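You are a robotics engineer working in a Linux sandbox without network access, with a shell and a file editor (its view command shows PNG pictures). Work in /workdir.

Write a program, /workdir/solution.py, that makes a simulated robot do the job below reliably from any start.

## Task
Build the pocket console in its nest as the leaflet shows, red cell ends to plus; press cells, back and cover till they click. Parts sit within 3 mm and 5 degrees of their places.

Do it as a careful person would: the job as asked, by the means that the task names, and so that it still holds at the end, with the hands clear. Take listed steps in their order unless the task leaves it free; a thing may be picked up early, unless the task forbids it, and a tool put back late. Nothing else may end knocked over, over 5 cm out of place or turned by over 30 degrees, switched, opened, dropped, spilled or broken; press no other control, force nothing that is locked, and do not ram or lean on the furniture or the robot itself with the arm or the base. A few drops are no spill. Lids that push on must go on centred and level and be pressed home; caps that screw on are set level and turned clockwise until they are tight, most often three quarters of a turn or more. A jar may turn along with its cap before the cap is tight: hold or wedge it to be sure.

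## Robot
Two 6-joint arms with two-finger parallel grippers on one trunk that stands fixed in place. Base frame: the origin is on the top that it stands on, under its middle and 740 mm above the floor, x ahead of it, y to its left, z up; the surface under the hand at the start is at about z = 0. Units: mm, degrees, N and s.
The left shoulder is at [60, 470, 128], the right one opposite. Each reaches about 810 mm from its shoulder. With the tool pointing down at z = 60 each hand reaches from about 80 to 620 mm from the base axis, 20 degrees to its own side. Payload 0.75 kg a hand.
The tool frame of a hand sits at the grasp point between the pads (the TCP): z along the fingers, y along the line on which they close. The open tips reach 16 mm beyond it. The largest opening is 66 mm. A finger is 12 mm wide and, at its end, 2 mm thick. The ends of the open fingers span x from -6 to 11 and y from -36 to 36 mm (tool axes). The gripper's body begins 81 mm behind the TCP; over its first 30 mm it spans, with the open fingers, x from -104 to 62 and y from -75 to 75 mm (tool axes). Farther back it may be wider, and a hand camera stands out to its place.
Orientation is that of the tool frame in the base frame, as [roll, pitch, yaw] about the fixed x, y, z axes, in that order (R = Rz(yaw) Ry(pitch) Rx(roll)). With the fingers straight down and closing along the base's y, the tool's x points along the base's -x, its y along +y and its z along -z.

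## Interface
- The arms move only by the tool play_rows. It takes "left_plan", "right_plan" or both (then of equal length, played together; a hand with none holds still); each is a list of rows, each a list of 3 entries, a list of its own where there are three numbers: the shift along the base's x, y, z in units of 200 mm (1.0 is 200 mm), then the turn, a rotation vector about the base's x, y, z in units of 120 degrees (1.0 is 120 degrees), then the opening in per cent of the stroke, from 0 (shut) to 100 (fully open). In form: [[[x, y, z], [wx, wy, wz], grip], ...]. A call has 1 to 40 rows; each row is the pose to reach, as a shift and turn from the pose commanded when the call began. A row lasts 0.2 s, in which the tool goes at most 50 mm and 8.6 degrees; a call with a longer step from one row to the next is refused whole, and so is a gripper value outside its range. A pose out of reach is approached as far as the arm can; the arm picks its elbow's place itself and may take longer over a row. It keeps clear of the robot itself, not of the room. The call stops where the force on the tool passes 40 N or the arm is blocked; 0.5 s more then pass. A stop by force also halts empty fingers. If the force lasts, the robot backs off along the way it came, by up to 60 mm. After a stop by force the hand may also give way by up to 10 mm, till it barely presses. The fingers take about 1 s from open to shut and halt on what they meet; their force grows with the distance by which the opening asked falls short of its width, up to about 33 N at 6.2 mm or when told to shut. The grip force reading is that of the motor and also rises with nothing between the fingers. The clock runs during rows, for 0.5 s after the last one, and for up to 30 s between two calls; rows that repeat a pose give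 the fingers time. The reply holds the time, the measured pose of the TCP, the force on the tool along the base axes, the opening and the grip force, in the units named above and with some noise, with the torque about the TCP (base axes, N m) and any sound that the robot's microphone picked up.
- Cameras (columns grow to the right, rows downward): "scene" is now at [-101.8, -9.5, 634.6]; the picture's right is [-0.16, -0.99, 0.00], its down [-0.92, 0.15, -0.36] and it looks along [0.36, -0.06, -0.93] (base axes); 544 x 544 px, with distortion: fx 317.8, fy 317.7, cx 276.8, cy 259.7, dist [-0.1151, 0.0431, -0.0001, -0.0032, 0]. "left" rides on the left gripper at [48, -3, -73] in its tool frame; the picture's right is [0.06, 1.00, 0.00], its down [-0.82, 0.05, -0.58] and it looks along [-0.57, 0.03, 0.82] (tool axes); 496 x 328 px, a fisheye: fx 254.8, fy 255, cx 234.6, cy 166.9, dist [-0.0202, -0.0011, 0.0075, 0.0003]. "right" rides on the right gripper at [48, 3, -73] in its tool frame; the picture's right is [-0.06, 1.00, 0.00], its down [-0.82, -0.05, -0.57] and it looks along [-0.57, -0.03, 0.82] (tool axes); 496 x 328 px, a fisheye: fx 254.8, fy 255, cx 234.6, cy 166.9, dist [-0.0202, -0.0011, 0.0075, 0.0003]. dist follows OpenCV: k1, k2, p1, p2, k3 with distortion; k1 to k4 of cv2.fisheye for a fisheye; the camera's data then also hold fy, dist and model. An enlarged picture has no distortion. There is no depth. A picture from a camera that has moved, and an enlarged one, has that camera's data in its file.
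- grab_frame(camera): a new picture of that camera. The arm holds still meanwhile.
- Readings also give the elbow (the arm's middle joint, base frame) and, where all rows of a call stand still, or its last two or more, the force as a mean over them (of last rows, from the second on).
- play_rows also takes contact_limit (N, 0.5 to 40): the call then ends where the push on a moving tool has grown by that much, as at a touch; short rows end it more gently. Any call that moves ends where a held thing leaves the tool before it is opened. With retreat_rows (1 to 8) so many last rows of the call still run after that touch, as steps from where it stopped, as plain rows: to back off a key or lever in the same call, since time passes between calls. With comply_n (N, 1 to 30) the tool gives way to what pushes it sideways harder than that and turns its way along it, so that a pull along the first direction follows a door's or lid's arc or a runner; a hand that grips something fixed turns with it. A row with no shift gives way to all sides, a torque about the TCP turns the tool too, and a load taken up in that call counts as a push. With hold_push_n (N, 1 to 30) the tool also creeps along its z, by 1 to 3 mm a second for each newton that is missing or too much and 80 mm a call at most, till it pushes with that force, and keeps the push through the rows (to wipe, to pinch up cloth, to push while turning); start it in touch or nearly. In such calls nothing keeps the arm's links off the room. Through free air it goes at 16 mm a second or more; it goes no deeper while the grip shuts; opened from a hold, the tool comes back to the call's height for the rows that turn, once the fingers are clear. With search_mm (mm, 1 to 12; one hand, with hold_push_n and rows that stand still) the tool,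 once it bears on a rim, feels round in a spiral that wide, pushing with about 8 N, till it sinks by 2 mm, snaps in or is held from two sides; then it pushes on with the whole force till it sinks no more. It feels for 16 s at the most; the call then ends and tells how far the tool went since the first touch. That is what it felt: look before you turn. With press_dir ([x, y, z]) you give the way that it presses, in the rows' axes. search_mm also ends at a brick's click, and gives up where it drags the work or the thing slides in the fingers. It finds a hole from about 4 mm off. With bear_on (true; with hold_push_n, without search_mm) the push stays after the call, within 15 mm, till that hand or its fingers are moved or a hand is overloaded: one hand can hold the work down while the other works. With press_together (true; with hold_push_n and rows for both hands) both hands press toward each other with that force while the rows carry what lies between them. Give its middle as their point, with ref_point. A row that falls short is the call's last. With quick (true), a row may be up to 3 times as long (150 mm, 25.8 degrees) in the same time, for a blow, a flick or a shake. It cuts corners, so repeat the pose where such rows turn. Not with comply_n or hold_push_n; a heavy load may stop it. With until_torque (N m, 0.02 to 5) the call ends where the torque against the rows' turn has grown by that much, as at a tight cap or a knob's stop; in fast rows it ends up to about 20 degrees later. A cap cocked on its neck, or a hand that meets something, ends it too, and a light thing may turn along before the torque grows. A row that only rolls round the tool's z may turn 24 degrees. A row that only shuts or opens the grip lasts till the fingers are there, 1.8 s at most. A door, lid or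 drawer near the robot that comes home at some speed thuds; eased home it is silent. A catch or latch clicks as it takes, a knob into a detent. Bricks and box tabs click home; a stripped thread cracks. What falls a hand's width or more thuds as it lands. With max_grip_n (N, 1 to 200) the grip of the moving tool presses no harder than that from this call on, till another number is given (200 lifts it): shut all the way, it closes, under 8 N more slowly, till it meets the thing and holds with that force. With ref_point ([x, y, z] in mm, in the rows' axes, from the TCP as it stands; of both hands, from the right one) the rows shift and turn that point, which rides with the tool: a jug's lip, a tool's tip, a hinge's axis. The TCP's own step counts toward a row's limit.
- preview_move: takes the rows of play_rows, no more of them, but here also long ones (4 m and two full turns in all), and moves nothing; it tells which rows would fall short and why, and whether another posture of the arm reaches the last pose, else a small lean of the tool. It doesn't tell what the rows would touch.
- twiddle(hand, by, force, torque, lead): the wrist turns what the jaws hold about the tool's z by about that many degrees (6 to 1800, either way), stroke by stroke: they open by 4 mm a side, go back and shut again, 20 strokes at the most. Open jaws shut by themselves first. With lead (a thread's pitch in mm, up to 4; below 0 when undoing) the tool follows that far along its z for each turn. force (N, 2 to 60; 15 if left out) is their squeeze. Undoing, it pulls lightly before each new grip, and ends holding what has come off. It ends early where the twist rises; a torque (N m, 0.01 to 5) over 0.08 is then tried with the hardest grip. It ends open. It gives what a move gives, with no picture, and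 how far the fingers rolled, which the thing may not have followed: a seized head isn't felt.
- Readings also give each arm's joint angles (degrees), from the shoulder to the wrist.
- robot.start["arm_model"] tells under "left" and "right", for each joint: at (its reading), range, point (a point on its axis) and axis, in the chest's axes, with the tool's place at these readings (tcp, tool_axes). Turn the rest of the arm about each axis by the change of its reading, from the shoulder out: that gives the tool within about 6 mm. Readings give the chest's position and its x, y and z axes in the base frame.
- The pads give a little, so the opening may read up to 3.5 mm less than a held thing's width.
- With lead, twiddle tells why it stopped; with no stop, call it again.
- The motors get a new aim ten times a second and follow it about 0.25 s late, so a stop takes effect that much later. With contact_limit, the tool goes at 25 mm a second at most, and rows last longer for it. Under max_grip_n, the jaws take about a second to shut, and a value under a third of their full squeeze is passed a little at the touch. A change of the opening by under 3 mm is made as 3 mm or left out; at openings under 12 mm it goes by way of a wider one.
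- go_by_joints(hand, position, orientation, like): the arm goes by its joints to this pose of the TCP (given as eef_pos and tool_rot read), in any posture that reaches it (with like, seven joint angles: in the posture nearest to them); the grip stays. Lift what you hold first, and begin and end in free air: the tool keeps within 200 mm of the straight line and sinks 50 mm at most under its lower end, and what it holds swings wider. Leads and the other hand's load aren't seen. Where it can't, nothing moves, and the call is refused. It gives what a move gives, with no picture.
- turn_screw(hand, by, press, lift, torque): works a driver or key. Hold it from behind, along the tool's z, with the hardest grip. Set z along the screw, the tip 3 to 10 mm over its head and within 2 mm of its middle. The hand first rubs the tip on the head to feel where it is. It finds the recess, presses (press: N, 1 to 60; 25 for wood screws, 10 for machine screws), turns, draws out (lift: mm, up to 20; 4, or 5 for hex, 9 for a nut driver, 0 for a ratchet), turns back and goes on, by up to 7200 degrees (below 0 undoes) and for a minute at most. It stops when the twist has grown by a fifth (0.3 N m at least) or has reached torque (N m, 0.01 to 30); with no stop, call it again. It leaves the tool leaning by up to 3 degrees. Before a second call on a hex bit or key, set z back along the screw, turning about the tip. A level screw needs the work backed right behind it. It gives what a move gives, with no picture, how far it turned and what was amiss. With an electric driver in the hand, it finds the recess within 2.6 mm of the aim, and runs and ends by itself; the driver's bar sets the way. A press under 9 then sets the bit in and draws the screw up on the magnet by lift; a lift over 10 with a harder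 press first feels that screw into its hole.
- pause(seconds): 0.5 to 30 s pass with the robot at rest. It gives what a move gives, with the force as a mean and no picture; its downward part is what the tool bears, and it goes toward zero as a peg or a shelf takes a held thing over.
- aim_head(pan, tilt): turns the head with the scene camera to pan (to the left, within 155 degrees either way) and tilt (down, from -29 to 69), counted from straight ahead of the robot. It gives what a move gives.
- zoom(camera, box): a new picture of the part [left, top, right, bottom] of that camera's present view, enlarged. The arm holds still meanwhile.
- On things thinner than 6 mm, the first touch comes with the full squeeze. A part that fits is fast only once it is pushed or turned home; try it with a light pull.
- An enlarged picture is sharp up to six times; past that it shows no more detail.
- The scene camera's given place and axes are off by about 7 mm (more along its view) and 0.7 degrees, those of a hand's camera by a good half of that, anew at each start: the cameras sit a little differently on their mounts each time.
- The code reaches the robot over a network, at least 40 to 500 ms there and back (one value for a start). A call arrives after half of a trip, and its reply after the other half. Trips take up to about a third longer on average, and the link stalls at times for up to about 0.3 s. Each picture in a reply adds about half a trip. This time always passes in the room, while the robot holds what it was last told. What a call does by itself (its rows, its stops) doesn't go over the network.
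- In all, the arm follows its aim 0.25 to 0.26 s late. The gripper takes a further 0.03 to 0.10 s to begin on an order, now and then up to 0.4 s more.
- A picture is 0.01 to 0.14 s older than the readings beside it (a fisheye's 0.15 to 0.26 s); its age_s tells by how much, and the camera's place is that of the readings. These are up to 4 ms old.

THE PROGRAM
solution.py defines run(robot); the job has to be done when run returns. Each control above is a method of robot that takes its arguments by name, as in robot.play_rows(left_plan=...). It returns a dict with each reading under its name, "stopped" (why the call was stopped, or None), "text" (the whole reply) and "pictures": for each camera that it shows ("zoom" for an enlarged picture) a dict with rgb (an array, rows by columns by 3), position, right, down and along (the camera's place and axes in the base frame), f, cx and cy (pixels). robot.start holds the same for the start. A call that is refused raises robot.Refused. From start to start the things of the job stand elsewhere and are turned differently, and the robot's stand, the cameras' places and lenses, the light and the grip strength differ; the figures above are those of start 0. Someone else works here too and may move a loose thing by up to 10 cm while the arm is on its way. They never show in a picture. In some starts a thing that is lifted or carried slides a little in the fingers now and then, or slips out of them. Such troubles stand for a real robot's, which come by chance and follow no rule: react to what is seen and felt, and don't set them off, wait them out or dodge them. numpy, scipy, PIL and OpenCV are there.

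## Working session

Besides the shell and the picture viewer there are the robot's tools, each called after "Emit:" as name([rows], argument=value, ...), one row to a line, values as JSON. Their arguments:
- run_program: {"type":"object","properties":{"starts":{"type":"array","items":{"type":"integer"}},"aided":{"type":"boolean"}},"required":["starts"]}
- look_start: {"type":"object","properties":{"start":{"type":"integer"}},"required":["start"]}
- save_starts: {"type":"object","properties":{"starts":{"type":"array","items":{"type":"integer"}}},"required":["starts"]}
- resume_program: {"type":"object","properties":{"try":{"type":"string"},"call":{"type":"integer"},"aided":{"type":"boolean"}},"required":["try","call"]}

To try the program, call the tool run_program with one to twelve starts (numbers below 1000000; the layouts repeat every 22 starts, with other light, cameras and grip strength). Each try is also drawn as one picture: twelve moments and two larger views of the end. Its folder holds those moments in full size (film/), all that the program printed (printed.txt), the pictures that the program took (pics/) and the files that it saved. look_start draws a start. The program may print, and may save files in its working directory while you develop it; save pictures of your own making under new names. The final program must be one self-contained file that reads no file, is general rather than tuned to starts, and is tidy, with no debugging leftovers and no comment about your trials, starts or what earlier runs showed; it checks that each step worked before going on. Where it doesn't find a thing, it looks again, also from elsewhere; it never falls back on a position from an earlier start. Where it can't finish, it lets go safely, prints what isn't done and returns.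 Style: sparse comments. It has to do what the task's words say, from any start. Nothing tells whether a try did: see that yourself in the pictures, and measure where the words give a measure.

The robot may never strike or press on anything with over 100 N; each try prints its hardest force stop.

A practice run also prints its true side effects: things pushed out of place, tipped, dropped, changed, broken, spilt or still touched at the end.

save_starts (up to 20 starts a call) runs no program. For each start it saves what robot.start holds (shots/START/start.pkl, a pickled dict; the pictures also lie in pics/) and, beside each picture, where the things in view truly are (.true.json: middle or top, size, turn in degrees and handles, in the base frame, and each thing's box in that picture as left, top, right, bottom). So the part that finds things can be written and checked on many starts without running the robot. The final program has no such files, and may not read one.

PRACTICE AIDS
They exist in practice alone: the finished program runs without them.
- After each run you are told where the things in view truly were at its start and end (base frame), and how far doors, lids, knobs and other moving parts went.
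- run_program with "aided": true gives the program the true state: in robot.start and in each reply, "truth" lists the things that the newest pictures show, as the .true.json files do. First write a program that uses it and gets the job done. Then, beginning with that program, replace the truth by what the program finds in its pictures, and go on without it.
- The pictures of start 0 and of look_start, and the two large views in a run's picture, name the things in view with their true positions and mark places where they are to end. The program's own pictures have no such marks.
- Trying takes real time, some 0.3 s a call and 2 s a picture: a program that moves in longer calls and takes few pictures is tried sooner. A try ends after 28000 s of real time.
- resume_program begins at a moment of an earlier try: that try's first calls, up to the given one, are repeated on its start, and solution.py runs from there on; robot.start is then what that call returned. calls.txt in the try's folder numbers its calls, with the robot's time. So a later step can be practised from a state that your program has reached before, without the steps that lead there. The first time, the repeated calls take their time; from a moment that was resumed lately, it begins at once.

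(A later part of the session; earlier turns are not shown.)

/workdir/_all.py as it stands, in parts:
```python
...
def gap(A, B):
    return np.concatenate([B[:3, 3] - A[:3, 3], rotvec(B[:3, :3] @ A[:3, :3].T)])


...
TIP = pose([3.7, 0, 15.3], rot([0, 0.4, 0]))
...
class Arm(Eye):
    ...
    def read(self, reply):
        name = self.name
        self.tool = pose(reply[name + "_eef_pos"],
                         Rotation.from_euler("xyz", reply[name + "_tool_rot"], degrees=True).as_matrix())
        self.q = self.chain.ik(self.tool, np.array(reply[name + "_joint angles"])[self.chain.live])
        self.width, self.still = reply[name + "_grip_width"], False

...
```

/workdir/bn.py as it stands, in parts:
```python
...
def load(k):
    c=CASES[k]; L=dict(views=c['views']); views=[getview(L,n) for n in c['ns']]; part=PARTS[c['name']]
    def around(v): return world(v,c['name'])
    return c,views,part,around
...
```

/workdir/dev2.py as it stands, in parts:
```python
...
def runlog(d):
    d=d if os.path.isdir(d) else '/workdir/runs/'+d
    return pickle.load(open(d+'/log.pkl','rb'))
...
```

```bash
cd /workdir && sed -n '/^2411+114#340fit_in/,$p' runs/043_start207/say.txt | grep -v "align\|DRIFT" | cut -c1-160
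```

```text
2411+114#340fit_in near cell [64] -> None
2525+0  #340   choose_grasp left back [0] -> (grip57.8/10 <0.0 0.0 8.0 l180> 66)
2532    #341   obs left board tray 0.86 245 [-0.02  0.59  0.01 -0.16 -0.13  0.01] [-0.04 -0.13 -0.05]
2535+4  #342   creep <207.0 225.8 18.9 l180> [3] -> None [ 0.35 -0.17  0.11] [0.1 0.1 0. ]
2539+7  #342   guide <207.0 225.8 12.9 l180> [5] -> -1.15 [0.55 0.04 1.15] [0.2 0.1 0.1]
2546+4  #342   creep <207.0 225.8 12.9 l180> [3] -> None [-0.55 -0.01 -0.16] [ 0.1 -0.   0.2]
     in hand #343 True [0.97, 0.97] [-0.13 -0.18 -0.13 -0.2  -0.09  0.06] at [-0.27 -0.17 -0.28] hold z -0.15 w 57.4
2553+5  #343   guide <208.0 226.0 18.0 l180> [3] -> -0.44 [-0.43  0.81 -0.44] [-0.8 -0.4  0.1]
2525+36 #343  pick left back [20] -> None
     in hand #344 True [0.97, 0.97] [ 0.11  0.05  0.04 -0.02  0.24 -0.05] at [-0.16 -0.13 -0.24] hold z -0.15 w 57.4
2573    #345   obs left face 0.73 127 [ 0.09 -0.5   0.43  0.38  0.14  0.28] [-0.06  0.2  -0.38]
2579    #346   obs left face 0.81 124 [ 0.43  0.06 -0.31  0.08 -0.1   0.02] [-0.31  0.06 -0.06]
     in hand #347 True [0.93, 0.93] [ 0.01 -0.04  0.01  0.27 -0.01 -0.02] at [-0.15 -0.16 -0.23] hold z -0.15 w 57.4
2584+4  #347   creep <169.5 -30.5 46.0 l180> [3] -> None [ 0.18  0.45 -0.19] [ 0.3  0.1 -0.1]
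2589    #348   obs left face 0.72 167 [-0.44 -0.22 -0.25 -0.46  0.09  0.  ] [0.08 0.2  0.14]
     in hand #349 True [0.93, 0.93] [-0.07  0.01  0.09  0.23 -0.04  0.02] at [-0.23 -0.15 -0.14] hold z -0.15 w 57.4
2589+8  #349   creep <169.4 -30.4 45.1 l180> [5] -> None [ 0.1  -0.01 -0.09] [ 0.2 -0.3 -0. ]
2597+11 #349   guide <169.4 -30.4 40.1 l180> [8] -> 1.28 [-0.01  0.36 -1.28] [ 0.8 -0.2  0. ]
     HEARD play_rows snap 1
     EXTRA {'heard': 'snap'} None
     TEXT heard: snap
2611+4  #349    creep <169.7 -30.4 48.4 l179> [3] -> None [ 0.06 -0.27  1.78] [-0.6 -0.1 -0. ]
2608+8  #349   let_go left face [5] -> None
2564+53 #349  seat left <0.0 0.0 31.8 l0> [27] -> None
2621    #350   obs left face 0.73 330 [-0.09  0.36  0.51 -0.24 -0.22 -0.14] [ 0.1  -0.07 -0.12]
2627    #352   obs left face 0.71 292 [-0.12  0.58 -0.16 -0.62 -0.22 -0.08] [ 0.13 -0.37  0.1 ]
2627    #353   SITS back [0.7 1.9] [ 0.4 -0.6  1.9  0.3 -0.3  0.1] 0.94 C
2632+4  #353   creep <169.5 -31.1 52.9 l180> [3] -> None [-0.02 -0.05 -0.1 ] [0.6 0.1 0. ]
2636+8  #353   guide <169.5 -31.1 46.9 l180> [6] -> 3.80 [ 0.28 -0.24 -3.8 ] [0.6 0.1 0.1]
     push [-0.  -0.  -0.1 -0.   0.  -0. ] z 50.56 f [ 2.5 -5.3 13.1] 1
     push [ 0.   0.1  0.   0.   0.  -0. ] z 50.56 f [ 0.9  0.8 16. ] 1
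     push [-0.03  0.01 -0.01 -0.    0.1  -0.  ] z 50.55 f [-1.6  9.  16.9] 1
2627+24 #353  press left back [14] -> None
2654    #354   obs left face 0.66 323 [-0.16  0.24  0.24 -0.18 -0.26  0.08] [ 0.19 -0.36  0.  ]
2661    #356   obs left face 0.68 281 [-0.38 -0.4   0.12  0.44 -0.18  0.14] [ 0.37  0.03 -0.08]
2661    #357   SITS back [0.5 1.2] [ 0.5  0.1  1.2 -0.2 -0.2 -0. ] 0.97 C
2525+136#357 attempt back [72] -> True
     WALL 3282 cpu 381
2525+136#357fit_in back [72] -> None
2661+0  #357   choose_grasp left cover [0] -> (grip46.4/5.7 <0.0 0.0 4.4 l180> 54)
2669    #358   obs left board tray 0.98 286 [ 0.07 -0.18 -0.27  0.03 -0.32  0.09] [0.18 0.12 0.07]
2672+1  #359   creep <60.1 274.9 22.8 l180> [1] -> None [0.32 0.21 0.25] [ 0.8  0.2 -0. ]
2673+6  #359   guide <60.1 274.9 16.8 l180> [4] -> -0.28 [0.75 0.02 0.28] [ 0.7  0.1 -0. ]
     in hand #360 True [0.8, 0.83] [-0.09 -0.02  0.24 -0.18  0.16 -0.11] at [-0.16 -0.02 -0.19] hold z -0.42 w 45.9
2681+5  #360   guide <59.3 274.9 21.4 l179> [3] -> -0.74 [-0.23  1.13 -0.74] [-1.   0.   0.1]
2661+27 #360  pick left cover [14] -> None
     in hand #361 True [0.81, 0.83] [ 0.02  0.02  0.03 -0.03 -0.1  -0.01] at [-0.13 -0.   -0.16] hold z -0.42 w 45.9
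2699    #362   obs left face 0.89 178 [-0.42  0.59  1.38  0.18 -0.09 -0.05] [ 0.37 -0.29 -1.1 ]
     in hand #363 True [0.73, 0.73, 0.74] [ 0.11 -0.01 -0.05  0.07 -0.25  0.04] at [-0.02 -0.01 -0.21] hold z -0.42 w 45.9
2703+7  #363   creep <169.2 -30.2 56.0 l179> [5] -> None [-0.52 -0.13 -0.35] [ 0.2  0.1 -0.2]
2711    #364   obs left face 1.0 153 [ 0.1   0.17  0.28  0.21 -0.44 -0.03] [ 0.19 -0.28 -1.2 ]
     in hand #365 True [0.77, 0.8] [-0.16  0.01  0.04  0.    0.22  0.01] at [-0.18 -0.01 -0.17] hold z -0.42 w 45.9
2711+4  #365   creep <169.2 -30.0 55.1 l179> [2] -> None [ 0.08  0.08 -0.29] [-0.   0.1 -0.2]
2715+10 #365   guide <169.2 -30.0 50.0 l179> [7] -> 1.88 [-0.33  0.37 -1.88] [ 0.5  0.2 -0.1]
2727+4  #365    creep <169.7 -30.1 58.9 l179> [3] -> None [ 0.09 -0.3   1.8 ] [-0.4 -0.2 -0. ]
2724+8  #365   let_go left face [5] -> None
2689+44 #365  seat left <0.6 0.0 45.5 l0> [23] -> None
2737    #366   obs left face 0.99 181 [-0.29  0.28  0.16  0.05 -0.23 -0.06] [ 0.31 -0.34 -1.1 ]
2743    #368   obs left face 1.0 165 [ 0.21  0.07  0.08  0.13 -0.08 -0.04] [ 0.08 -0.16 -0.97]
2743    #369   SITS cover [0.5 1.9] [ 0.5 -0.   1.9  0.2 -0.2  0.2] 0.97 
2748+4  #369   creep <169.5 -30.1 57.2 l180> [3] -> None [-0.07 -0.36 -0.34] [0.5 0.1 0. ]
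2752+11 #369   guide <169.5 -30.1 51.7 l180> [8] -> 3.33 [ 0.02  0.49 -3.33] [1.  0.2 0.2]
     push [ 0.02 -0.01 -0.09 -0.   -0.1   0.1 ] z 54.99 f [ 1.5 -3.2 12.7] 0
     push [-0.07  0.09 -0.09  0.   -0.1   0.  ] z 54.9 f [-2.   6.7 13.1] 0
     push [-0.1 -0.  -0.2 -0.   0.  -0. ] z 54.7 f [ 0.5 -6.3 22.7] 0
     HEARD play_rows snap 1
     EXTRA {'heard': 'snap'} None
     TEXT heard: snap
     push [ 0.08  0.33 -0.51  0.1   0.1  -0.  ] z 54.19 f [-0.3  4.2 23. ] 1
2743+28 #369  press left cover [17] -> None
2775    #370   obs left face 0.99 181 [ 0.12  0.41  0.09  0.08 -0.25 -0.  ] [-0.01 -0.32 -0.85]
2781    #372   obs left face 0.99 166 [-0.26 -0.    0.25  0.15 -0.07  0.03] [ 0.17 -0.12 -0.91]
2781    #373   SITS cover [0.4 0.8] [ 0.3  0.2  0.8  0.2 -0.1  0.1] 0.95 C
2661+120#373 attempt cover [63] -> True
     WALL 3447 cpu 384
2661+120#373fit_in cover [63] -> None
```

```bash
cd /workdir && sed -n '/^ 494+26 #112/,/^ 548/p' runs/043_start208/say.txt | cut -c1-200; python - <<'E'
exec(open('/workdir/dev2.py').read())
L=runlog('043_start208')
for l in L['log']:
    if l['kind']=='read' and 532<l['t']<550: print(round(l['t'],1),l['q'].round(1),l['T'][:3,3].round(1),'cmd',(l['cmd']@TIP)[:3,3].round(1),gap(l['T'],l['cmd']@TIP)[3:].round(1),l['f'],l['w'])
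E
tail -12 runs/043_start208/calls.txt | cut -c1-200
```

```text
 494+26 #112  pick right cross key [16] -> None
     in hand #113 True [0.88, 0.73, 0.9, 0.88, 0.75, 0.88, 0.89, 0.9, 0.88, 0.88] [ 0.03 -0.01  0.03  0.02  0.16 -0.  ] at [ 1.94 -0.01  1.76] hold z 1.81 w 24.3
 522+0  #113   resting right cross key [0] -> <124.9 -266.2 3.1 l0>
 528    #114   obs right key tray 0.9 191 [ 0.2   0.23  0.8  -0.01  0.03 -0.31] [-0.12 -0.1  -0.67]
 530+4  #114   guide <125.2 -265.6 11.1 l147> [4] -> -0.14 [ 0.22 -1.62 -0.67] [ 0.  -0.5  0.1]
 535+7  #114    creep <122.9 -267.4 17.5 l147> [7] -> None [ 0.46 -0.61  1.32] [ 0.3  0.5 -0.3]
 534+10 #114   let_go right key tray [9] -> !! the right arm fell short
 522+22 #114  set_down right [16] -> !! the right arm fell short
 494+49 #114 attempt cross key [33] -> !! the right arm fell short
 543+2  #114 recover [2] -> !! the right arm fell short
 546+2  #114 recover [2] -> !! the right arm fell short
 548+2  #114 recover [2] -> !! the right arm fell short
532.8 [ 84.5 -29.5 167.1 -47.9  22.9  69.9] [ 125.  -264.1   11.8] cmd [ 139.2 -279.3   11.7] [-3.2 -1.7 -4.3] [-5.1, -5.9, 4.4] 24.3
533.8 [ 84.5 -29.5 167.1 -48.   22.9  69.9] [ 125.  -264.    11.8] cmd [ 139.  -279.2   11.9] [-3.2 -1.7 -4.3] [-4.4, -5.6, 5.3] 24.3
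535.2 [ 84.6 -29.5 167.1 -48.   22.9  70.2] [ 124.8 -264.1   11.6] cmd [ 139.  -279.2   11.9] [-3.2 -1.8 -4.1] [-0.5, -5.2, 0.1] 37.5
536.4 [ 85.  -29.6 166.1 -45.1  24.3  67.3] [ 124.8 -261.8   14.8] cmd [ 138.1 -275.    17.7] [-2.7 -1.5 -4.2] [3.1, -0.6, -5.1] 37.5
537.4 [ 85.4 -30.  166.1 -44.7  25.   66.9] [ 124.7 -262.9   15.4] cmd [ 138.1 -276.7   19.7] [-2.5 -1.3 -4.2] [4.2, 6.0, -9.4] 37.5
538.5 [ 85.  -30.7 166.1 -43.   25.2  64.5] [ 125.3 -263.1   17.1] cmd [ 138.2 -276.9   21.5] [-2.5 -1.2 -4.6] [1.1, 5.0, -8.8] 37.5
539.5 [ 86.1 -31.  167.4 -46.   24.9  68.7] [ 122.9 -268.1   13. ] cmd [ 135.9 -284.2   15.4] [-2.7 -1.3 -4.4] [4.2, 12.6, -2.0] 37.5
540.5 [ 86.1 -30.9 167.5 -47.7  24.3  70.5] [ 122.5 -265.6   13.9] cmd [ 136.  -282.8   12.9] [-3.4 -1.3 -4.6] [-2.5, 0.5, 5.2] 37.5
541.6 [ 85.3 -31.  166.2 -42.8  25.7  64.5] [ 125.  -264.9   16.7] cmd [ 139.2 -277.1   22.9] [-2.3 -1.1 -4.5] [0.5, 1.7, -10.5] 37.5
542.6 [ 86.4 -31.7 167.  -44.4  25.7  67.2] [ 122.5 -266.7   16.2] cmd [ 135.6 -284.3   17.8] [-2.9 -1.2 -4.4] [4.5, 12.7, -3.3] 37.5
543.4 [ 86.7 -33.  167.  -42.5  26.7  65.7] [ 121.9 -268.1   18.6] cmd [ 126.8 -289.6   33.9] [-2.6 -0.4 -3.6] [5.5, 8.8, -7.0] 37.5
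544.6 [ 86.8 -33.  167.  -42.5  26.7  65.8] [ 121.8 -268.2   18.6] cmd [ 134.5 -282.3   21. ] [-2.6 -1.1 -4.4] [3.6, 9.1, -6.9] 37.5
545.5 [ 86.8 -33.  167.  -42.5  26.7  65.8] [ 121.8 -268.2   18.6] cmd [ 125.5 -289.1   45.5] [-2.7  0.2 -3.6] [3.3, 10.0, -6.3] 37.5
546.7 [ 86.8 -33.  167.1 -42.4  26.8  65.7] [ 121.8 -268.3   18.6] cmd [ 134.4 -282.4   21. ] [-2.6 -1.1 -4.4] [4.0, 8.0, -6.6] 37.5
547.5 [ 86.8 -33.  167.1 -42.4  26.8  65.7] [ 121.8 -268.3   18.6] cmd [ 125.5 -289.2   45.5] [-2.7  0.2 -3.6] [3.7, 8.4, -5.6] 37.5
548.7 [ 86.8 -33.1 167.  -42.4  26.8  65.7] [ 121.8 -268.3   18.7] cmd [ 134.4 -282.5   21. ] [-2.6 -1.1 -4.4] [3.6, 8.6, -5.7] 37.5
549.6 [ 86.9 -33.1 167.1 -42.7  26.8  66. ] [ 121.7 -268.3   18.7] cmd [ 125.5 -289.2   45.6] [-2.7  0.2 -3.6] [3.8, 6.2, -6.2] 37.5
486 561.1 s play_rows
487 561.9 s play_rows
488 563.1 s play_rows
489 564.0 s play_rows
490 565.2 s play_rows
491 566.0 s play_rows
492 567.3 s play_rows
493 568.1 s play_rows
494 569.3 s play_rows
495 570.1 s play_rows
496 571.4 s play_rows
497 572.2 s play_rows
```

```bash
cd /workdir && python - <<'E'
exec(open('/workdir/dev2.py').read())
L=runlog('043_start207')
for l in L['log']:
    if l['kind']=='read' and (2596<l['t']<2617 or 2495<l['t']<2516): print(round(l['t'],1),l['T'][:3,3].round(1),'cmd',(l['cmd']@TIP)[:3,3].round(1),l['f'],l['w'],l['extra'])
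E
for d in runs/043_*; do echo $d $(grep "HEARD\|SITS .*\(cell\|back\|cover\)\|press left" $d/say.txt | sed 's/.*HEARD play_rows/!/; s/.*SITS//; s/.*press left.*/P/; s/\] \[.*/]/' | tr -d '\n' | tr -s ' '); done
```

```text
2496.2 [156.2 -30.8  41.5] cmd [158.1 -28.6  43.6] [1.6, -9.6, 11.4] 9.2 {}
2497.6 [156.3 -30.8  41.4] cmd [158.1 -28.6  42.3] [2.3, -9.8, 13.6] 9.2 {}
2498.9 [156.3 -30.8  41.2] cmd [158.1 -28.4  41.3] [1.8, -9.2, 15.0] 9.2 {}
2500.3 [156.4 -30.7  39.1] cmd [158.2 -28.   40.2] [0.5, -7.8, 7.6] 9.2 {'heard': 'snap'}
2501.6 [156.4 -30.8  39.1] cmd [158.3 -28.   38.9] [0.3, 2.1, 8.7] 9.2 {}
2503.0 [156.4 -30.8  38.9] cmd [158.2 -27.8  37.9] [2.5, -11.3, 13.5] 9.2 {}
2504.4 [156.4 -30.8  38.9] cmd [158.2 -27.6  38.1] [2.1, -8.9, 13.5] 9.2 {}
2505.7 [156.4 -30.8  38.9] cmd [158.2 -27.7  42.1] [-0.1, 0.9, 5.5] 9.2 {}
2507.5 [156.  -29.2  36.9] cmd [158.2 -27.7  42.1] [-0.6, -0.4, 3.5] 22.2 {}
2508.9 [155.9 -28.8  36.7] cmd [158.4 -28.8  45.2] [-3.1, 13.2, -0.8] 22.2 {}
2510.2 [155.8 -28.6  38.5] cmd [158.2 -29.3  47.4] [-2.2, 15.6, -2.7] 22.2 {}
2511.5 [156.  -29.1  40.1] cmd [158.6 -29.5  49.6] [-3.3, 15.2, -2.0] 22.2 {}
2512.9 [155.9 -28.6  41.8] cmd [158.2 -29.8  53.4] [-2.3, 13.1, -3.6] 22.2 {}
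2514.7 [155.5 -28.2  56. ] cmd [158.  -28.9  78.1] [0.0, -3.9, -5.1] 22.2 {}
2597.3 [169.4 -30.4  45.2] cmd [171.2 -28.1  54.4] [1.0, -6.0, 1.5] 57.4 {}
2598.7 [169.5 -30.4  43.7] cmd [171.3 -28.7  49.3] [1.9, -5.9, 4.3] 57.4 {}
2600.0 [169.4 -30.3  42.2] cmd [170.9 -28.6  47.2] [1.9, -6.7, 4.5] 57.4 {}
2601.4 [169.3 -30.6  41.4] cmd [171.6 -28.3  45. ] [2.3, -13.0, 11.6] 57.4 {}
2602.7 [169.4 -30.6  41.3] cmd [171.2 -28.4  43.3] [2.2, -12.0, 12.6] 57.4 {}
2604.1 [169.4 -30.6  41.3] cmd [171.3 -28.1  42.6] [3.2, -11.7, 13.5] 57.4 {}
2605.4 [169.4 -30.6  41.3] cmd [171.3 -27.9  42.7] [3.3, -10.6, 12.0] 57.4 {}
2606.8 [169.5 -30.7  41.3] cmd [171.2 -27.6  42. ] [3.1, -13.8, 13.6] 57.4 {}
2608.1 [169.5 -30.7  41.4] cmd [171.3 -27.4  45.1] [1.9, -6.0, 8.2] 57.4 {}
2610.7 [169.7 -30.5  41.4] cmd [171.3 -27.4  45.1] [1.5, -4.5, 1.2] 65.9 {'heard': 'snap'}
2612.0 [169.6 -30.   43.1] cmd [172.1 -29.9  49.2] [-4.5, 17.9, -1.9] 65.9 {}
2613.3 [169.6 -30.7  44.8] cmd [172.1 -30.3  51.5] [-2.6, 14.8, -1.8] 65.9 {}
2614.7 [169.6 -30.1  46.6] cmd [172.5 -30.3  55.3] [-2.8, 15.7, -2.3] 65.9 {}
2616.4 [169.3 -29.8  59.8] cmd [171.6 -30.3  82.7] [0.8, -2.2, -4.1] 65.9 {}
runs/043_start198 ! snap 1 far cell [0.6 1.1] near cell [0.5 3.3]! snap 1P near cell [1.1 0.3] back [1.4 1.1]! snap 1P back [1.7 0.2] cover [0.6 1.9]! snap 1P cover [0.4 0.6]
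runs/043_start199 far cell [1.2 5. ]! snap 1P far cell [0.4 1. ] near cell [1. 3.5]! snap 1P near cell [0.8 0. ]! snap 1 back [0.5 0. ] cover [0.7 2. ]! snap 1P cover [0.4 0.8]
runs/043_start200 ! snap 1 far cell [0.5 0.2]! snap 1 near cell [1.3 0.1] back [0.7 1.6]! snap 1P back [0.5 0.4] cover [0.4 2.1]! snap 1P cover [0.5 0.7]
runs/043_start201 ! snap 1 far cell [0.6 0.8] near cell [0.9 2. ]! snap 1P near cell [1.2 1.3] back [1.8 1.3]! snap 1P back [1.5 0.4] cover [0.7 1.8]! snap 1P cover [0.4 0.6]
runs/043_start202 ! snap 1 far cell [0.6 0.7]! snap 1 near cell [0.6 1.5]P near cell [0.7 1.2] back [0.7 2. ]! snap 1P back [0.6 0.8] cover [0.6 2.1]! snap 1P cover [0.3 1. ]
runs/043_start203 ! snap 1 far cell [0.5 0.9]! snap 1 near cell [0.1 1.3] back [1.1 1.5]! snap 1P back [1.2 0.5] cover [0.6 2.1]! snap 1P cover [0.4 0.5]
runs/043_start204 far cell [0.6 3.6]! snap 1P far cell [1.2 0.6] near cell [1.4 4.8]! snap 1P near cell [1.2 1. ] back [0.5 0.9]! snap 1P back [0.2 0.1] cover [0.6 2.1]! snap 1P cover [0.3 0.9]
runs/043_start205 ! snap 1 far cell [0.7 0.3] near cell [0.5 3. ]! snap 1P near cell [0.8 0.3] back [0.9 1.3]! snap 1P back [1.3 0.3] cover [0.4 2.1]! snap 1P cover [0.3 0.9]
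runs/043_start206 far cell [1.2 4. ]! snap 1P far cell [0.7 0.5]! snap 1 near cell [1.3 1.2] back [0.7 1.3]! snap 1P back [0.4 0.4] cover [0.6 2. ]! snap 1P cover [0.4 0.5]
runs/043_start207 ! snap 1 far cell [0.4 0.8]! snap 1 near cell [0.6 1.4]! snap 1 back [0.7 1.9]P back [0.5 1.2] cover [0.5 1.9]! snap 1P cover [0.4 0.8]
runs/043_start208
runs/043_start209 far cell [1. 1.6]! snap 1P far cell [1.8 0.3]! snap 1 near cell [0.6 1.4] back [1.6 3.1]! snap 1P back [1.5 0.7] cover [0.7 2.2]! snap 1P cover [0.9 0.9]
```

```bash
cd /workdir && for d in 037 038 039 040; do echo == $d; ls runs/${d}_start176 | tr '\n' ' '; cat runs/${d}_start176/printed.txt | head -20 | cut -c1-200; grep -h "push\|HEARD\|EXTRA\|SITS" runs/${d}_start176/say.txt 2>/dev/null | head -20 | cut -c1-140; done; grep -h -B2 -A2 "pop" runs/0*/say.txt | cut -c1-160 | head -70
```

```text
== 037
calls.txt film film.png pics printed.txt solution.py screen module [170.0, -29.0, 26.0] -90.0 0 [22.0, 29.0]
small speaker [154.0, 18.0, 26.0] 74.0 0 [22.0, 30.0]
cross keycap [167.0, -79.0, 23.0] 0.0 0 [17.0, 28.0]
round orange keycap [171.0, 28.0, 23.0] 107.0 0 [17.0, 28.0]
round teal keycap [179.0, 13.0, 23.0] -37.0 0 [17.0, 28.0]
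shoulder keycap [198.0, 23.0, 27.0] -90.0 0 [22.0, 32.0]
shoulder keycap [197.0, -81.0, 27.0] -90.0 0 [22.0, 32.0]
round contact pad [167.0, -79.0, 29.0] -91.0 0 [26.0, 32.0]
oval contact pad [175.0, 20.0, 29.0] -61.0 0 [26.0, 32.0]
console main board [170.0, -30.0, 38.0] -90.0 0 [33.0, 44.0]
small cell [183.0, -30.0, 40.0] -90.0 0 [35.0, 46.0]
small cell [157.0, -30.0, 40.0] -90.0 0 [35.0, 46.0]
console back [170.0, -30.0, 42.0] -90.0 0 [33.0, 50.0]
battery cover [170.0, -30.0, 51.0] -90.0 0 [48.0, 55.0]
console face [170.0, -29.0, 29.0] -90.0 0 [20.0, 37.0]
assembly nest [170.0, -30.0, 13.0] -90.0 0 [0.0, 25.0]
over 78.8 4.5 None [([170.0, -30.0, 42.0], 0, [33.0, 50.0])]
4 65.5 4.1 None [([170.0, -30.0, 42.0], 0, [33.0, 50.0])]
12 65.5 17.0 None [([170.0, -30.0, 42.0], 0, [33.0, 50.0])]
18 65.9 23.2 None [([170.0, -31.0, 42.0], 0, [33.0, 50.0])]
== 038
calls.txt film film.png pics printed.txt solution.py 4 [170.4, -72.1, 65.6] [0.9, -0.8, 8.7] None None [([170.0, -30.0, 42.0], -90.0, 0, [33.0, 50.0])] [[170.0, -30.0, 29.0]]
12 [170.4, -72.2, 65.6] [2.2, -11.6, 17.2] None None [([170.0, -30.0, 42.0], -90.0, 0, [33.0, 50.0])] [[170.0, -30.0, 29.0]]
20 [170.7, -73.0, 66.2] [2.0, -8.6, 26.3] None None [([170.0, -31.0, 42.0], -90.0, 0, [33.0, 50.0])] [[170.0, -30.0, 29.0]]
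30 [170.7, -73.2, 66.4] [0.6, -3.8, 36.2] None None [([170.0, -31.0, 42.0], -90.0, 0, [33.0, 50.0])] [[170.0, -30.0, 29.0]]
up [170.7, -73.0, 66.4] [-4.3, 21.9, 20.6] None None [([170.0, -31.0, 42.0], -90.0, 0, [33.0, 50.0])] [[170.0, -30.0, 29.0]]
up [170.8, -72.6, 66.3] [-4.5, 22.7, 13.3] None None [([170.0, -31.0, 42.0], -90.0, 0, [33.0, 50.0])] [[170.0, -30.0, 29.0]]
up [170.9, -72.6, 66.2] [-3.5, 21.9, 5.6] None None [([170.0, -31.0, 42.0], -90.0, 0, [33.0, 50.0])] [[170.0, -30.0, 29.0]]
off [170.0, -69.3, 86.9] [-5.9, 24.1, -6.5] None None [([170.0, -30.0, 42.0], -90.0, 0, [33.0, 50.0])] [[170.0, -30.0, 29.0]]
4 [168.4, -29.6, 70.2] [2.3, -14.3, 10.6] None None [([170.0, -31.0, 42.0], -90.0, 0, [33.0, 50.0])] [[170.0, -30.0, 29.0]]
12 [168.3, -30.1, 70.1] [0.2, -6.2, 15.1] None None [([170.0, -31.0, 42.0], -90.0, 0, [33.0, 50.0])] [[170.0, -30.0, 29.0]]
20 [168.5, -30.4, 70.6] [0.0, -2.9, 25.2] None None [([170.0, -31.0, 42.0], -90.0, 0, [33.0, 50.0])] [[170.0, -30.0, 29.0]]
30 [168.5, -30.8, 70.7] [-0.8, 0.4, 36.4] None None [([170.0, -31.0, 42.0], -90.0, 0, [33.0, 50.0])] [[170.0, -30.0, 29.0]]
up [168.5, -30.5, 70.7] [-4.7, 14.8, 21.6] None None [([170.0, -31.0, 42.0], -90.0, 0, [33.0, 50.0])] [[170.0, -30.0, 29.0]]
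up [168.6, -30.0, 70.6] [-3.8, 19.2, 10.2] None None [([170.0, -31.0, 42.0], -90.0, 0, [33.0, 50.0])] [[170.0, -30.0, 29.0]]
up [168.7, -30.0, 70.5] [-4.2, 18.1, 3.5] None None [([171.0, -31.0, 42.0], -90.0, 0, [33.0, 50.0])] [[170.0, -30.0, 29.0]]
off [168.4, -29.0, 94.4] [-2.5, 11.0, -6.4] None None [([171.0, -31.0, 42.0], -90.0, 0, [33.0, 50.0])] [[170.0, -30.0, 29.0]]
== 039
calls.txt film film.png pics printed.txt solution.py == 040
calls.txt film film.png pics printed.txt solution.py start [173.8, -30.8, 65.7] [-2.9, 11.0, 2.1] None None [('back', [170.0, -31.0, 42.0], -90.0, 0), ('face', [170.0, -30.0, 29.0], -90.0, 0)]
push [173.8, -30.8, 65.7] [-2.3, 6.0, 9.9] None None [('back', [170.0, -31.0, 42.0], -90.0, 0), ('face', [170.0, -30.0, 29.0], -90.0, 0)]
push [173.8, -30.7, 65.7] [-0.9, -0.2, 15.8] None None [('back', [170.0, -31.0, 42.0], -90.0, 0), ('face', [170.0, -30.0, 29.0], -90.0, 0)]
push [173.8, -30.7, 65.7] [2.7, -16.5, 27.3] None None [('back', [170.0, -31.0, 42.0], -90.0, 0), ('face', [170.0, -30.0, 29.0], -90.0, 0)]
ease [173.8, -30.7, 65.7] [0.9, -4.1, 19.9] None None [('back', [170.0, -31.0, 42.0], -90.0, 0), ('face', [170.0, -30.0, 29.0], -90.0, 0)]
ease [173.7, -30.4, 65.7] [-2.4, 11.1, 7.3] None None [('back', [170.0, -30.0, 42.0], -90.0, 0), ('face', [170.0, -30.0, 29.0], -90.0, 0)]
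ease [173.7, -30.4, 65.7] [2.6, -14.2, 13.1] None None [('back', [170.0, -30.0, 42.0], -90.0, 0), ('face', [170.0, -30.0, 29.0], -90.0, 0)]
ease [173.7, -30.5, 65.8] [0.2, 2.0, 1.2] None None [('back', [170.0, -30.0, 42.0], -90.0, 0), ('face', [170.0, -30.0, 29.0], -90.0, 0)]
ease [173.8, -30.4, 65.8] [1.5, -8.2, -0.2] None None [('back', [170.0, -30.0, 42.0], -90.0, 0), ('face', [170.0, -30.0, 29.0], -90.0, 0)]
push [173.9, -30.5, 65.8] [3.9, -19.1, 8.6] None None [('back', [170.0, -30.0, 42.0], -90.0, 0), ('face', [170.0, -30.0, 29.0], -90.0, 0)]
push [173.8, -30.4, 65.8] [1.6, -9.7, 9.2] None None [('back', [170.0, -30.0, 42.0], -90.0, 0), ('face', [170.0, -30.0, 29.0], -90.0, 0)]
push [173.8, -30.3, 65.7] [0.6, -3.1, 9.6] None None [('back', [170.0, -30.0, 42.0], -90.0, 0), ('face', [170.0, -30.0, 29.0], -90.0, 0)]
push [173.9, -30.3, 65.8] [0.9, -3.3, 16.7] None None [('back', [170.0, -30.0, 42.0], -90.0, 0), ('face', [170.0, -30.0, 29.0], -90.0, 0)]
push [173.9, -30.3, 65.8] [2.3, -5.2, 21.6] None None [('back', [170.0, -30.0, 42.0], -90.0, 0), ('face', [170.0, -30.0, 29.0], -90.0, 0)]
push [173.9, -30.2, 65.8] [0.5, -4.9, 27.7] None None [('back', [170.0, -30.0, 42.0], -90.0, 0), ('face', [170.0, -30.0, 29.0], -90.0, 0)]
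push [174.0, -30.2, 65.8] [0.6, -6.2, 33.9] None None [('back', [170.0, -30.0, 42.0], -90.0, 0), ('face', [170.0, -30.0, 29.0], -90.0, 0)]
push [174.0, -30.1, 65.8] [0.1, 0.1, 34.4] None None [('back', [170.0, -30.0, 42.0], -90.0, 0), ('face', [170.0, -30.0, 29.0], -90.0, 0)]
push [174.0, -30.3, 65.7] [1.2, -5.9, 1.2] None stopped in row 3 (left hand):  [('back', [170.0, -30.0, 42.0], -90.0, 0), ('face', [170.0, -30.0, 29.0], -90.0, 0)]
up [173.7, -28.2, 70.1] [-1.7, 10.3, -6.2] None None [('back', [170.0, -30.0, 42.0], -90.0, 0), ('face', [170.0, -30.0, 29.0], -90.0, 0)]
up [173.8, -27.9, 77.0] [0.3, 6.7, -7.3] None None [('back', [170.0, -30.0, 42.0], -90.0, 0), ('face', [170.0, -30.0, 29.0], -90.0, 0)]
```

```bash
cd /workdir; grep -h -B3 -A3 "pop" runs/0*/printed.txt | cut -c1-200 | head -40; tail -25 runs/040_start176/solution.py; tail -3 runs/039_start176/calls.txt; head -3 runs/040_start176/calls.txt;  tail -22 runs/039_start176/solution.py
```

```text
up 72.1 11.3 None [([170.0, 19.0, 40.0], 0, [32.0, 49.0])]
up 72.2 6.8 None [([170.0, 19.0, 40.0], 0, [32.0, 49.0])]
up 72.3 4.4 None [([170.0, 19.0, 40.0], 0, [32.0, 49.0])]
up 72.7 6.1 pop [([170.0, 20.0, 41.0], 0, [33.0, 50.0])]
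up 73.5 4.5 None [([170.0, 21.0, 42.0], 0, [33.0, 50.0])]
up 73.9 0.1 None [([170.0, 21.0, 42.0], 0, [33.0, 50.0])]
up 74.2 -1.1 None [([170.0, 21.0, 42.0], 0, [33.0, 50.0])]
    except (Trouble, robot.Refused) as trouble:
        print(f"Stopped because {trouble}. Not fitted: {', '.join(part.name for part in todo)}.")
    builder.withdraw()


def run(robot):
    def show(tag, r):
        t = robot.grab_frame(camera='left').get('truth') or []
        print(tag, r['left_eef_pos'], r['left_ft_force'], r.get('heard'), r.get('stopped') and r['stopped'][:30], [(e['name'][8:12], e['centre'], e['yaw'], e['tilt']) for e in t if e['name'] in ('console back', 'console face')])
    show('start', robot.start)
    start = dict(robot.start)
    chest = pose(start["chest position"], Rotation.from_matrix(np.array(start["chest axes"]).T).as_matrix())
    arm = Arm.__new__(Arm); arm.robot, arm.name, arm.chain, arm.clicked = robot, 'left', Chain(start['arm_model']['left'], chest), False
    arm.read(start); arm.command = arm.tool
    def push(sign):
        aim = arm.chain.ik(arm.command, arm.q); arm.opening = 49
        for plan, arm.command in arm.batches([arm.chain.fk(aim + arm.wind(f * np.array([0, 0, -sign]))) for f in (1., 2., 3.)]):
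            r = robot.play_rows(**plan); arm.read(r)
        return r
    for k in range(3): show('push', push(1))
    for k in range(5): show('ease', push(-1))
    for k in range(12):
        r = push(1); show('push', r)
        if r['stopped']: break
    for k in range(3): show('up', robot.play_rows(left_plan=[[[0, 0, 0.06], [0, 0, 0], 49 / .66]] * 3))
1704 2229.3 s grab_frame
1705 2230.0 s zoom
1706 2233.3 s go_by_joints
1 1.3 s aim_head
2 1.8 s grab_frame
3 2.7 s preview_move
            builder.finish(todo[0])
            todo.pop(0)
    except (Trouble, robot.Refused) as trouble:
        print(f"Stopped because {trouble}. Not fitted: {', '.join(part.name for part in todo)}.")
    builder.withdraw()


def run(robot):
    y0 = -30
    for hand, s in (('right', -1), ('left', 1)):
        for yaw, slant, pt in ((-90 * s, 82, (170, y0 + 72 * s, 33)), (-50 * s, 78, (145, y0 + 66 * s, 33)), (-125 * s, 70, (195, y0 + 66 * s, 33))):
            T = vantage(np.array(pt, float), 170, yaw, slant) @ inv(TIP)
            try:
                r = robot.go_by_joints(hand=hand, position=(T[:3, 3] + [0, 0, 15]).tolist(), orientation=Rotation.from_matrix(T[:3, :3]).as_euler('xyz', True).tolist())
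            except robot.Refused as e:
                print('refused'); continue
            robot.pause(seconds=0.6)
            v = View(robot.grab_frame(camera=hand)['pictures'][hand]); u = v.project(np.array(pt, float))
            u = np.clip(u, 62, v.size - 62)
            robot.zoom(camera=hand, box=[float(e) for e in (u[0] - 60, u[1] - 60, u[0] + 60, u[1] + 60)])
        try: robot.go_by_joints(hand=hand, position=[220, s * 300, 180], orientation=[180, 0, 180])
        except robot.Refused as e: print('refused park')
```

```bash
cd /workdir && cat > t37.py <<'E'
exec(open('/workdir/dev2.py').read())
for d in sorted(glob.glob('runs/*/log.pkl')):
    if int(d[5:8])<20: continue
    try: L=pickle.load(open(d,'rb'))
    except Exception as e: continue
    R=[l for l in L['log'] if l['kind']=='read' and l['arm']=='left' and l['T'] is not None]
    for a,b,c in zip(R,R[1:],R[2:]):
        if b.get('extra',{}).get('heard') and abs(a['w']-57.4)<1 or (b.get('extra',{}).get('heard') and b['extra']['heard']!='snap'):
            print(d[5:17],round(b['t']),b['extra']['heard'],'w',a['w'],b['w'],'z',a['T'][2,3].round(1),b['T'][2,3].round(1),c['T'][2,3].round(1),'f',a['f'],b['f'])
E
python t37.py
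```

```text
021_start11/ 2537 snap w 57.3 65.9 z 45.4 45.3 47.0 f [-1.3, 5.1, 5.5] [-2.0, 6.6, 1.5]
021_start13/ 132 thud w 50.2 65.9 z 182.6 125.1 127.0 f [-5.0, 22.3, -10.1] [-1.5, -0.8, 1.3]
021_start6/l 1160 thud, thud w 48.7 66.0 z 181.8 127.2 129.7 f [-4.0, 19.1, -8.7] [-2.2, 2.0, -0.1]
022_start11/ 1314 snap w 57.3 65.9 z 42.5 40.9 42.1 f [1.3, -3.6, 7.5] [1.6, -4.1, 4.4]
022_start13/ 1312 snap w 57.3 57.3 z 40.6 40.3 40.3 f [3.0, -14.2, 10.8] [2.6, -13.4, 12.1]
024_start15/ 1479 snap w 57.4 57.4 z 40.8 40.1 40.1 f [4.6, -11.7, 11.8] [2.3, -10.1, 12.8]
024_start15/ 1531 thud w 46.0 0.0 z 41.7 141.2 141.3 f [0.2, 1.7, -2.4] [-1.7, 2.3, -2.3]
024_start22/ 1464 snap w 57.3 66.0 z 40.8 40.9 41.8 f [1.2, -2.8, 7.8] [1.4, -5.1, 1.4]
024_start38/ 1447 snap w 57.4 57.4 z 40.6 40.0 39.9 f [2.3, -15.0, 13.1] [2.5, -12.7, 11.8]
027_start66/ 1255 snap w 57.4 57.4 z 40.8 39.9 39.9 f [2.1, -11.3, 9.6] [3.1, -14.2, 11.2]
032_start89/ 1294 snap w 57.2 57.2 z 42.0 41.2 41.3 f [3.4, -17.4, 13.9] [1.9, -12.5, 12.0]
043_start199 1386 snap w 57.4 57.4 z 47.5 46.4 46.4 f [2.6, -10.2, 11.2] [3.6, -15.0, 12.1]
043_start207 2611 snap w 57.4 65.9 z 41.4 41.4 43.1 f [1.9, -6.0, 8.2] [1.5, -4.5, 1.2]
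```

```bash
cd /workdir && for d in 021_start11 022_start11 024_start22 022_start13 032_start89; do echo == $d; cat runs/$d/printed.txt | head -3; grep -h "SITS back\|SITS cover\|SITS near\|heard'\|press left back\|seat left\|obs left face" runs/$d/say.txt | tail -22 | cut -c1-130; done
```

```text
== 021_start11
gave up speaker the speaker was not found
gave up far cell the far cell does not stay in its seat
gave up near cell the left hand has no way to [205. 330. 170.]
2417    #472   SITS near cell 0.4 [-0.35 -0.07  0.4  -0.29  0.    0.12] [0.78, 0.79]
2459    #473   obs left face 0.77 120 [-0.07 -1.07  0.09 -0.03 -0.28  0.17] [0.07 0.25 0.07]
2464    #475   obs left face 0.84 109 [ 0.34  0.88 -0.37  0.03  0.27  0.07] [-0.22 -0.47  0.41]
2464    #476   SITS near cell 0.13 [-0.36  0.34  0.13 -0.37  0.    0.1 ] [0.53, 0.54]
2468    #477   obs left face 0.88 152 [-0.09 -0.3  -0.11 -0.43 -0.18 -0.07] [-0.07 -0.21  0.5 ]
2472    #479   obs left face 0.78 118 [ 0.15  0.33 -0.02 -0.04  0.31 -0.05] [-0.21 -0.42  0.49]
2472    #480   SITS near cell 0.3 [-0.42  0.14  0.3  -0.26  0.    0.19] [0.69, 0.71]
2511    #485   obs left face 0.8 225 [-1.2  -0.78  1.59 -0.34  1.03  0.03] [ 0.4   0.27 -1.17]
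2516    #486   obs left face 0.75 111 [ 1.08 -1.17 -0.58 -0.23 -0.43  0.55] [-0.47  0.98 -0.55]
     EXTRA {'heard': 'snap'} None
2502+40 #488  seat left <0.0 0.0 31.8 l0> [21] -> None
2549    #492   SITS back 2.47 [ 0.57  0.69  2.47 -0.28  0.41 -0.13] [0.9, 0.9]
2582    #497   obs left face 0.99 204 [ 0.21 -0.01  1.21 -0.29  0.02 -0.23] [-0.31 -0.2  -1.57]
2588    #499   obs left face 1.0 204 [ 0.15 -0.24 -0.01 -0.17  0.02 -0.18] [-0.31 -0.1  -1.48]
2575+38 #500  seat left <0.0 0.0 44.9 l0> [23] -> None
2616    #501   obs left face 1.0 200 [-0.27  0.59  0.24 -0.25 -0.04 -0.16] [-0.   -0.74 -1.65]
2620    #503   obs left face 1.0 161 [ 0.41 -0.71  0.59 -0.03  0.07  0.05] [-0.3  -0.17 -2.16]
2620    #504   SITS cover 2.46 [ 0.55  0.26  2.46 -0.06  0.21  0.02] [0.96, 0.96]
     EXTRA {'heard': 'snap'} None
2645    #505   obs left face 0.99 199 [-0.76  1.51 -0.56 -0.14  0.    0.01] [ 0.28 -1.34 -1.54]
2649    #507   obs left face 1.0 161 [ 0.58 -0.72  0.52 -0.    0.05  0.06] [-0.2  -0.71 -1.96]
2649    #508   SITS cover 1.27 [ 0.37  0.04  1.27 -0.11 -0.   -0.21] [0.95, 0.93]
== 022_start11
1287    #240   obs left face 0.69 122 [-0.45 -0.31 -0.62 -0.21  0.38 -0.12] [-0.01  0.11  0.24]
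1291    #241   obs left face 0.72 114 [ 0.44 -0.44 -0.19  0.07  0.41 -0.15] [-0.28  0.28  0.29]
1299    #243   obs left face 0.82 157 [-0.64 -0.18 -0.55 -0.13 -0.42 -0.04] [0.2  0.31 0.63]
     EXTRA {'heard': 'snap'} None
1280+39 #244  seat left <0.0 0.0 31.8 l0> [21] -> None
1321    #245   obs left face 0.7 321 [ 0.4  -0.4   0.05  0.05 -0.15 -0.11] [-0.11  0.36  0.13]
1325    #247   obs left face 0.7 316 [ 0.13  0.74  1.4  -0.5   0.06  0.06] [-0.14 -0.14 -0.65]
1325    #248   SITS back [0.4 2.1] [ 0.4 -0.1  2.1 -0.2  0.1 -0. ] 0.95 C
1325+22 #248  press left back [15] -> None
1350    #249   obs left face 0.7 335 [-0.07 -0.04 -0.57  0.04 -0.14  0.29] [-0.03 -0.05 -0.02]
1354    #251   obs left face 0.69 309 [ 0.13  0.46  1.32 -0.38  0.06  0.05] [-0.1  -0.2  -0.68]
1354    #252   SITS back [0.4 1.9] [ 0.4 -0.1  1.9 -0.2  0.1  0.1] 0.96 C
1385    #257   obs left face 0.99 156 [-1.24  0.92  1.58 -0.32 -0.06 -0.19] [ 0.69 -0.78 -1.54]
1391    #259   obs left face 0.99 166 [-0.06 -0.49 -0.14 -0.13 -0.03 -0.13] [ 0.45 -0.24 -1.21]
1378+35 #260  seat left <0.4 -0.1 45.5 l0> [21] -> None
1415    #261   obs left face 0.99 198 [-0.08  0.37  0.39 -0.17 -0.01  0.02] [ 0.32 -0.39 -1.24]
1419    #263   obs left face 1.0 160 [ 0.12 -0.37  1.    0.12  0.22 -0.04] [ 0.17  0.09 -1.91]
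1419    #264   SITS cover [0.9 2.1] [ 0.9  0.2  2.1 -0.   0.1  0.2] 0.96 
     EXTRA {'heard': 'snap'} None
1446    #265   obs left face 0.99 198 [ 0.24  0.96 -0.57 -0.11 -0.1  -0.01] [-0.02 -0.51 -1.03]
1450    #267   obs left face 1.0 161 [-0.12 -0.41  0.85  0.12  0.2  -0.07] [ 0.08  0.02 -1.58]
1450    #268   SITS cover [0.6 0.8] [ 0.5  0.3  0.8 -0.   0.1  0.1] 0.95 C
== 024_start22
1434    #267   obs left face 0.68 126 [ 0.46 -0.21  0.03  0.22 -0.03  0.12] [-0.15 -0.   -0.01]
1439    #268   obs left face 0.73 454 [-0.07  0.04 -0.11  0.31  0.65  0.13] [-0.08 -0.03  0.1 ]
1448    #270   obs left face 0.63 127 [-0.3   0.62  1.27 -0.17  0.55 -0.03] [ 0.14 -0.4  -0.8 ]
     EXTRA {'heard': 'snap'} None
1427+42 #271  seat left <0.0 0.0 31.8 l0> [28] -> None
1472    #272   obs left face 0.56 271 [ 0.23 -0.99 -0.26 -0.01 -0.12  0.22] [-0.04  0.38 -0.23]
1477    #274   obs left face 0.65 273 [-0.53  0.79  0.45 -0.52  0.03 -0.21] [ 0.3  -0.17 -0.31]
1477    #275   SITS back [0.9 1.7] [ 0.9  0.2  1.7  0.2 -0.1  0.1] 0.88 C
1477+22 #275  press left back [18] -> None
1502    #276   obs left face 0.58 270 [ 0.11 -0.33 -0.01 -0.1  -0.12 -0.46] [ 0.12  0.12 -0.12]
1507    #278   obs left face 0.6 263 [-0.09  0.72  0.73 -0.53 -0.14  0.02] [ 0.14 -0.26 -0.37]
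1507    #279   SITS back [0.8 2. ] [ 0.7  0.3  2.   0.2 -0.1  0.1] 0.88 C
1539    #284   obs left face 0.97 173 [-0.34  0.52  1.7  -0.05 -0.09 -0.07] [ 0.25 -0.26 -1.46]
1544    #286   obs left face 0.99 164 [-0.15 -0.37 -0.34  0.17 -0.2  -0.03] [ 0.24  0.07 -0.94]
1532+38 #287  seat left <0.8 0.3 45.5 l0> [28] -> None
1574    #288   obs left face 1.0 197 [ 0.29  0.18  0.72  0.13 -0.02 -0.06] [-0.02 -0.05 -1.29]
1578    #290   obs left face 0.97 159 [-0.26 -0.2  -0.11  0.29  0.06  0.02] [ 0.16  0.14 -0.96]
1578    #291   SITS cover [0.7 2.2] [ 0.7 -0.1  2.2  0.2  0.   0.1] 0.96 
     EXTRA {'heard': 'snap'} None
1602    #292   obs left face 1.0 195 [ 0.05  0.7   0.56  0.08 -0.15 -0.02] [ 0.08 -0.29 -1.16]
1606    #294   obs left face 0.99 157 [-0.04 -0.32  0.04  0.35 -0.08  0.05] [ 0.09  0.1  -0.99]
1606    #295   SITS cover [0.6 0.8] [ 0.5  0.3  0.8 -0.4 -0.1  0.2] 0.89 C
== 022_start13
1208+46 #236  seat left <-13.0 0.0 7.3 l0> [28] -> None
1256    #237   obs left face 0.84 149 [-0.21 -0.09 -0.23  0.28  0.4   0.  ] [-0.03  0.1  -0.16]
1260    #239   obs left face 0.79 117 [-0.3   0.56  0.33 -0.1   0.37 -0.2 ] [ 0.12 -0.27 -0.34]
1260    #240   SITS near cell [0.4 1.3] [ 0.4  0.1  1.3 -0.6 -0.  -0.3] 0.92 C
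1288    #245   obs left face 0.65 133 [ 0.62 -0.26 -0.33  0.3  -0.1   0.14] [-0.28  0.04  0.18]
1292    #246   obs left face 0.73 125 [-0.19 -0.58 -0.07  0.08  0.18 -0.11] [-0.05  0.31  0.17]
1300    #248   obs left face 0.69 146 [-0.01  0.7   0.15 -0.06 -0.43 -0.09] [-0.04 -0.24  0.04]
     EXTRA {'heard': 'snap'} None
1282+41 #249  seat left <0.0 0.0 31.8 l0> [24] -> None
1326    #250   obs left face 0.7 322 [ 0.14 -0.43 -0.29 -0.17 -0.05 -0.21] [-0.11  0.08  0.09]
1330    #252   obs left face 0.72 283 [-0.27  0.37  0.69 -0.5   0.03 -0.03] [ 0.1  -0.12 -0.3 ]
1330    #253   SITS back [0.5 1. ] [ 0.5  0.1  1.   0.  -0.1 -0.3] 0.97 C
1360    #258   obs left face 0.97 176 [-0.26  0.68  0.5  -0.17 -0.23 -0.06] [ 0.33 -0.34 -0.4 ]
1367    #260   obs left face 1.0 166 [ 0.02 -0.41 -0.18 -0.02 -0.25 -0.01] [ 0.19  0.03 -0.19]
1353+35 #261  seat left <0.5 0.1 45.5 l0> [22] -> None
1391    #262   obs left face 1.0 199 [ 0.2  -0.12  0.21  0.04 -0.22 -0.08] [ 0.01  0.08 -0.32]
1395    #264   obs left face 1.0 159 [ 0.08 -0.33  0.32  0.19 -0.12  0.01] [-0.03  0.21 -0.55]
1395    #265   SITS cover [0.3 2. ] [ 0.2 -0.1  2.   0.1 -0.1 -0.2] 0.97 
     EXTRA {'heard': 'snap'} None
1421    #266   obs left face 1.0 197 [-0.25  0.33 -0.32 -0.05 -0.1   0.  ] [ 0.14 -0.07 -0.17]
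1425    #268   obs left face 1.0 158 [ 0.13  0.01  0.26  0.26 -0.11 -0.07] [ 0.01  0.02 -0.36]
1425    #269   SITS cover [0.5 0.5] [ 0.5  0.   0.5  0.1 -0.2  0. ] 0.84 C
== 032_start89
1190+40 #220  seat left <-13.0 0.0 7.3 l0> [29] -> None
1233    #221   obs left face 0.79 144 [-0.24 -1.09  0.12  0.43 -0.41  0.23] [ 0.29  0.55 -0.35]
1237    #223   obs left face 0.76 128 [ 0.22 -0.02 -0.42 -0.14 -0.13  0.15] [0.05 0.34 0.02]
1237    #224   SITS near cell [0.6 0.8] [ 0.5  0.3  0.8 -0.2  0.  -0.5] 0.92 C
1270    #229   obs left face 0.64 129 [ 0.28 -0.51 -0.07  0.27  0.52 -0.03] [-0.19  0.23  0.02]
1274    #230   obs left face 0.74 383 [-0.28 -0.26 -0.11  0.01  0.22  0.13] [0.04 0.25 0.08]
1282    #232   obs left face 0.6 153 [-0.1   0.28  0.69 -0.25  0.27 -0.37] [ 0.09 -0.01 -0.44]
     EXTRA {'heard': 'snap'} None
1262+40 #233  seat left <0.0 0.0 31.8 l0> [27] -> None
1305    #234   obs left face 0.52 307 [-0.51  0.75  0.2  -0.14 -0.05  0.35] [ 0.36 -0.39 -0.15]
1310    #236   obs left face 0.65 289 [-0.03 -0.52  0.54 -0.74 -0.21  0.21] [ 0.25  0.1  -0.39]
1310    #237   SITS back [0.8 0.2] [ 0.6 -0.5 -0.  -0.4  0.  -0. ] 0.96 C
1343    #242   obs left face 0.9 188 [-1.13  0.36 -0.09 -0.15 -0.04 -0.04] [ 0.55 -0.23  0.02]
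1350    #244   obs left face 1.0 170 [-0.05  0.24  0.28  0.03 -0.14 -0.09] [ 0.36 -0.28 -0.22]
1335+32 #245  seat left <0.6 -0.6 45.4 l0> [23] -> None
1370    #246   obs left face 1.0 202 [ 0.19  0.2   0.46 -0.23  0.06 -0.09] [ 0.11 -0.32 -0.52]
1374    #248   obs left face 1.0 167 [-0.05 -0.55 -0.39  0.18  0.01  0.01] [ 0.1   0.13 -0.13]
1374    #249   SITS cover [0.4 2.1] [ 0.3 -0.3  2.1  0.  -0.  -0.1] 0.93 
     EXTRA {'heard': 'snap'} None
1398    #250   obs left face 1.0 200 [-0.01  1.28  0.28 -0.12 -0.15 -0.01] [ 0.08 -0.63 -0.28]
1402    #252   obs left face 1.0 167 [-0.02 -0.29 -0.12  0.14  0.07 -0.01] [ 0.06 -0.12 -0.12]
1402    #253   SITS cover [0.4 0.7] [ 0.4  0.2  0.7 -0.   0.   0.1] 0.89 C
```

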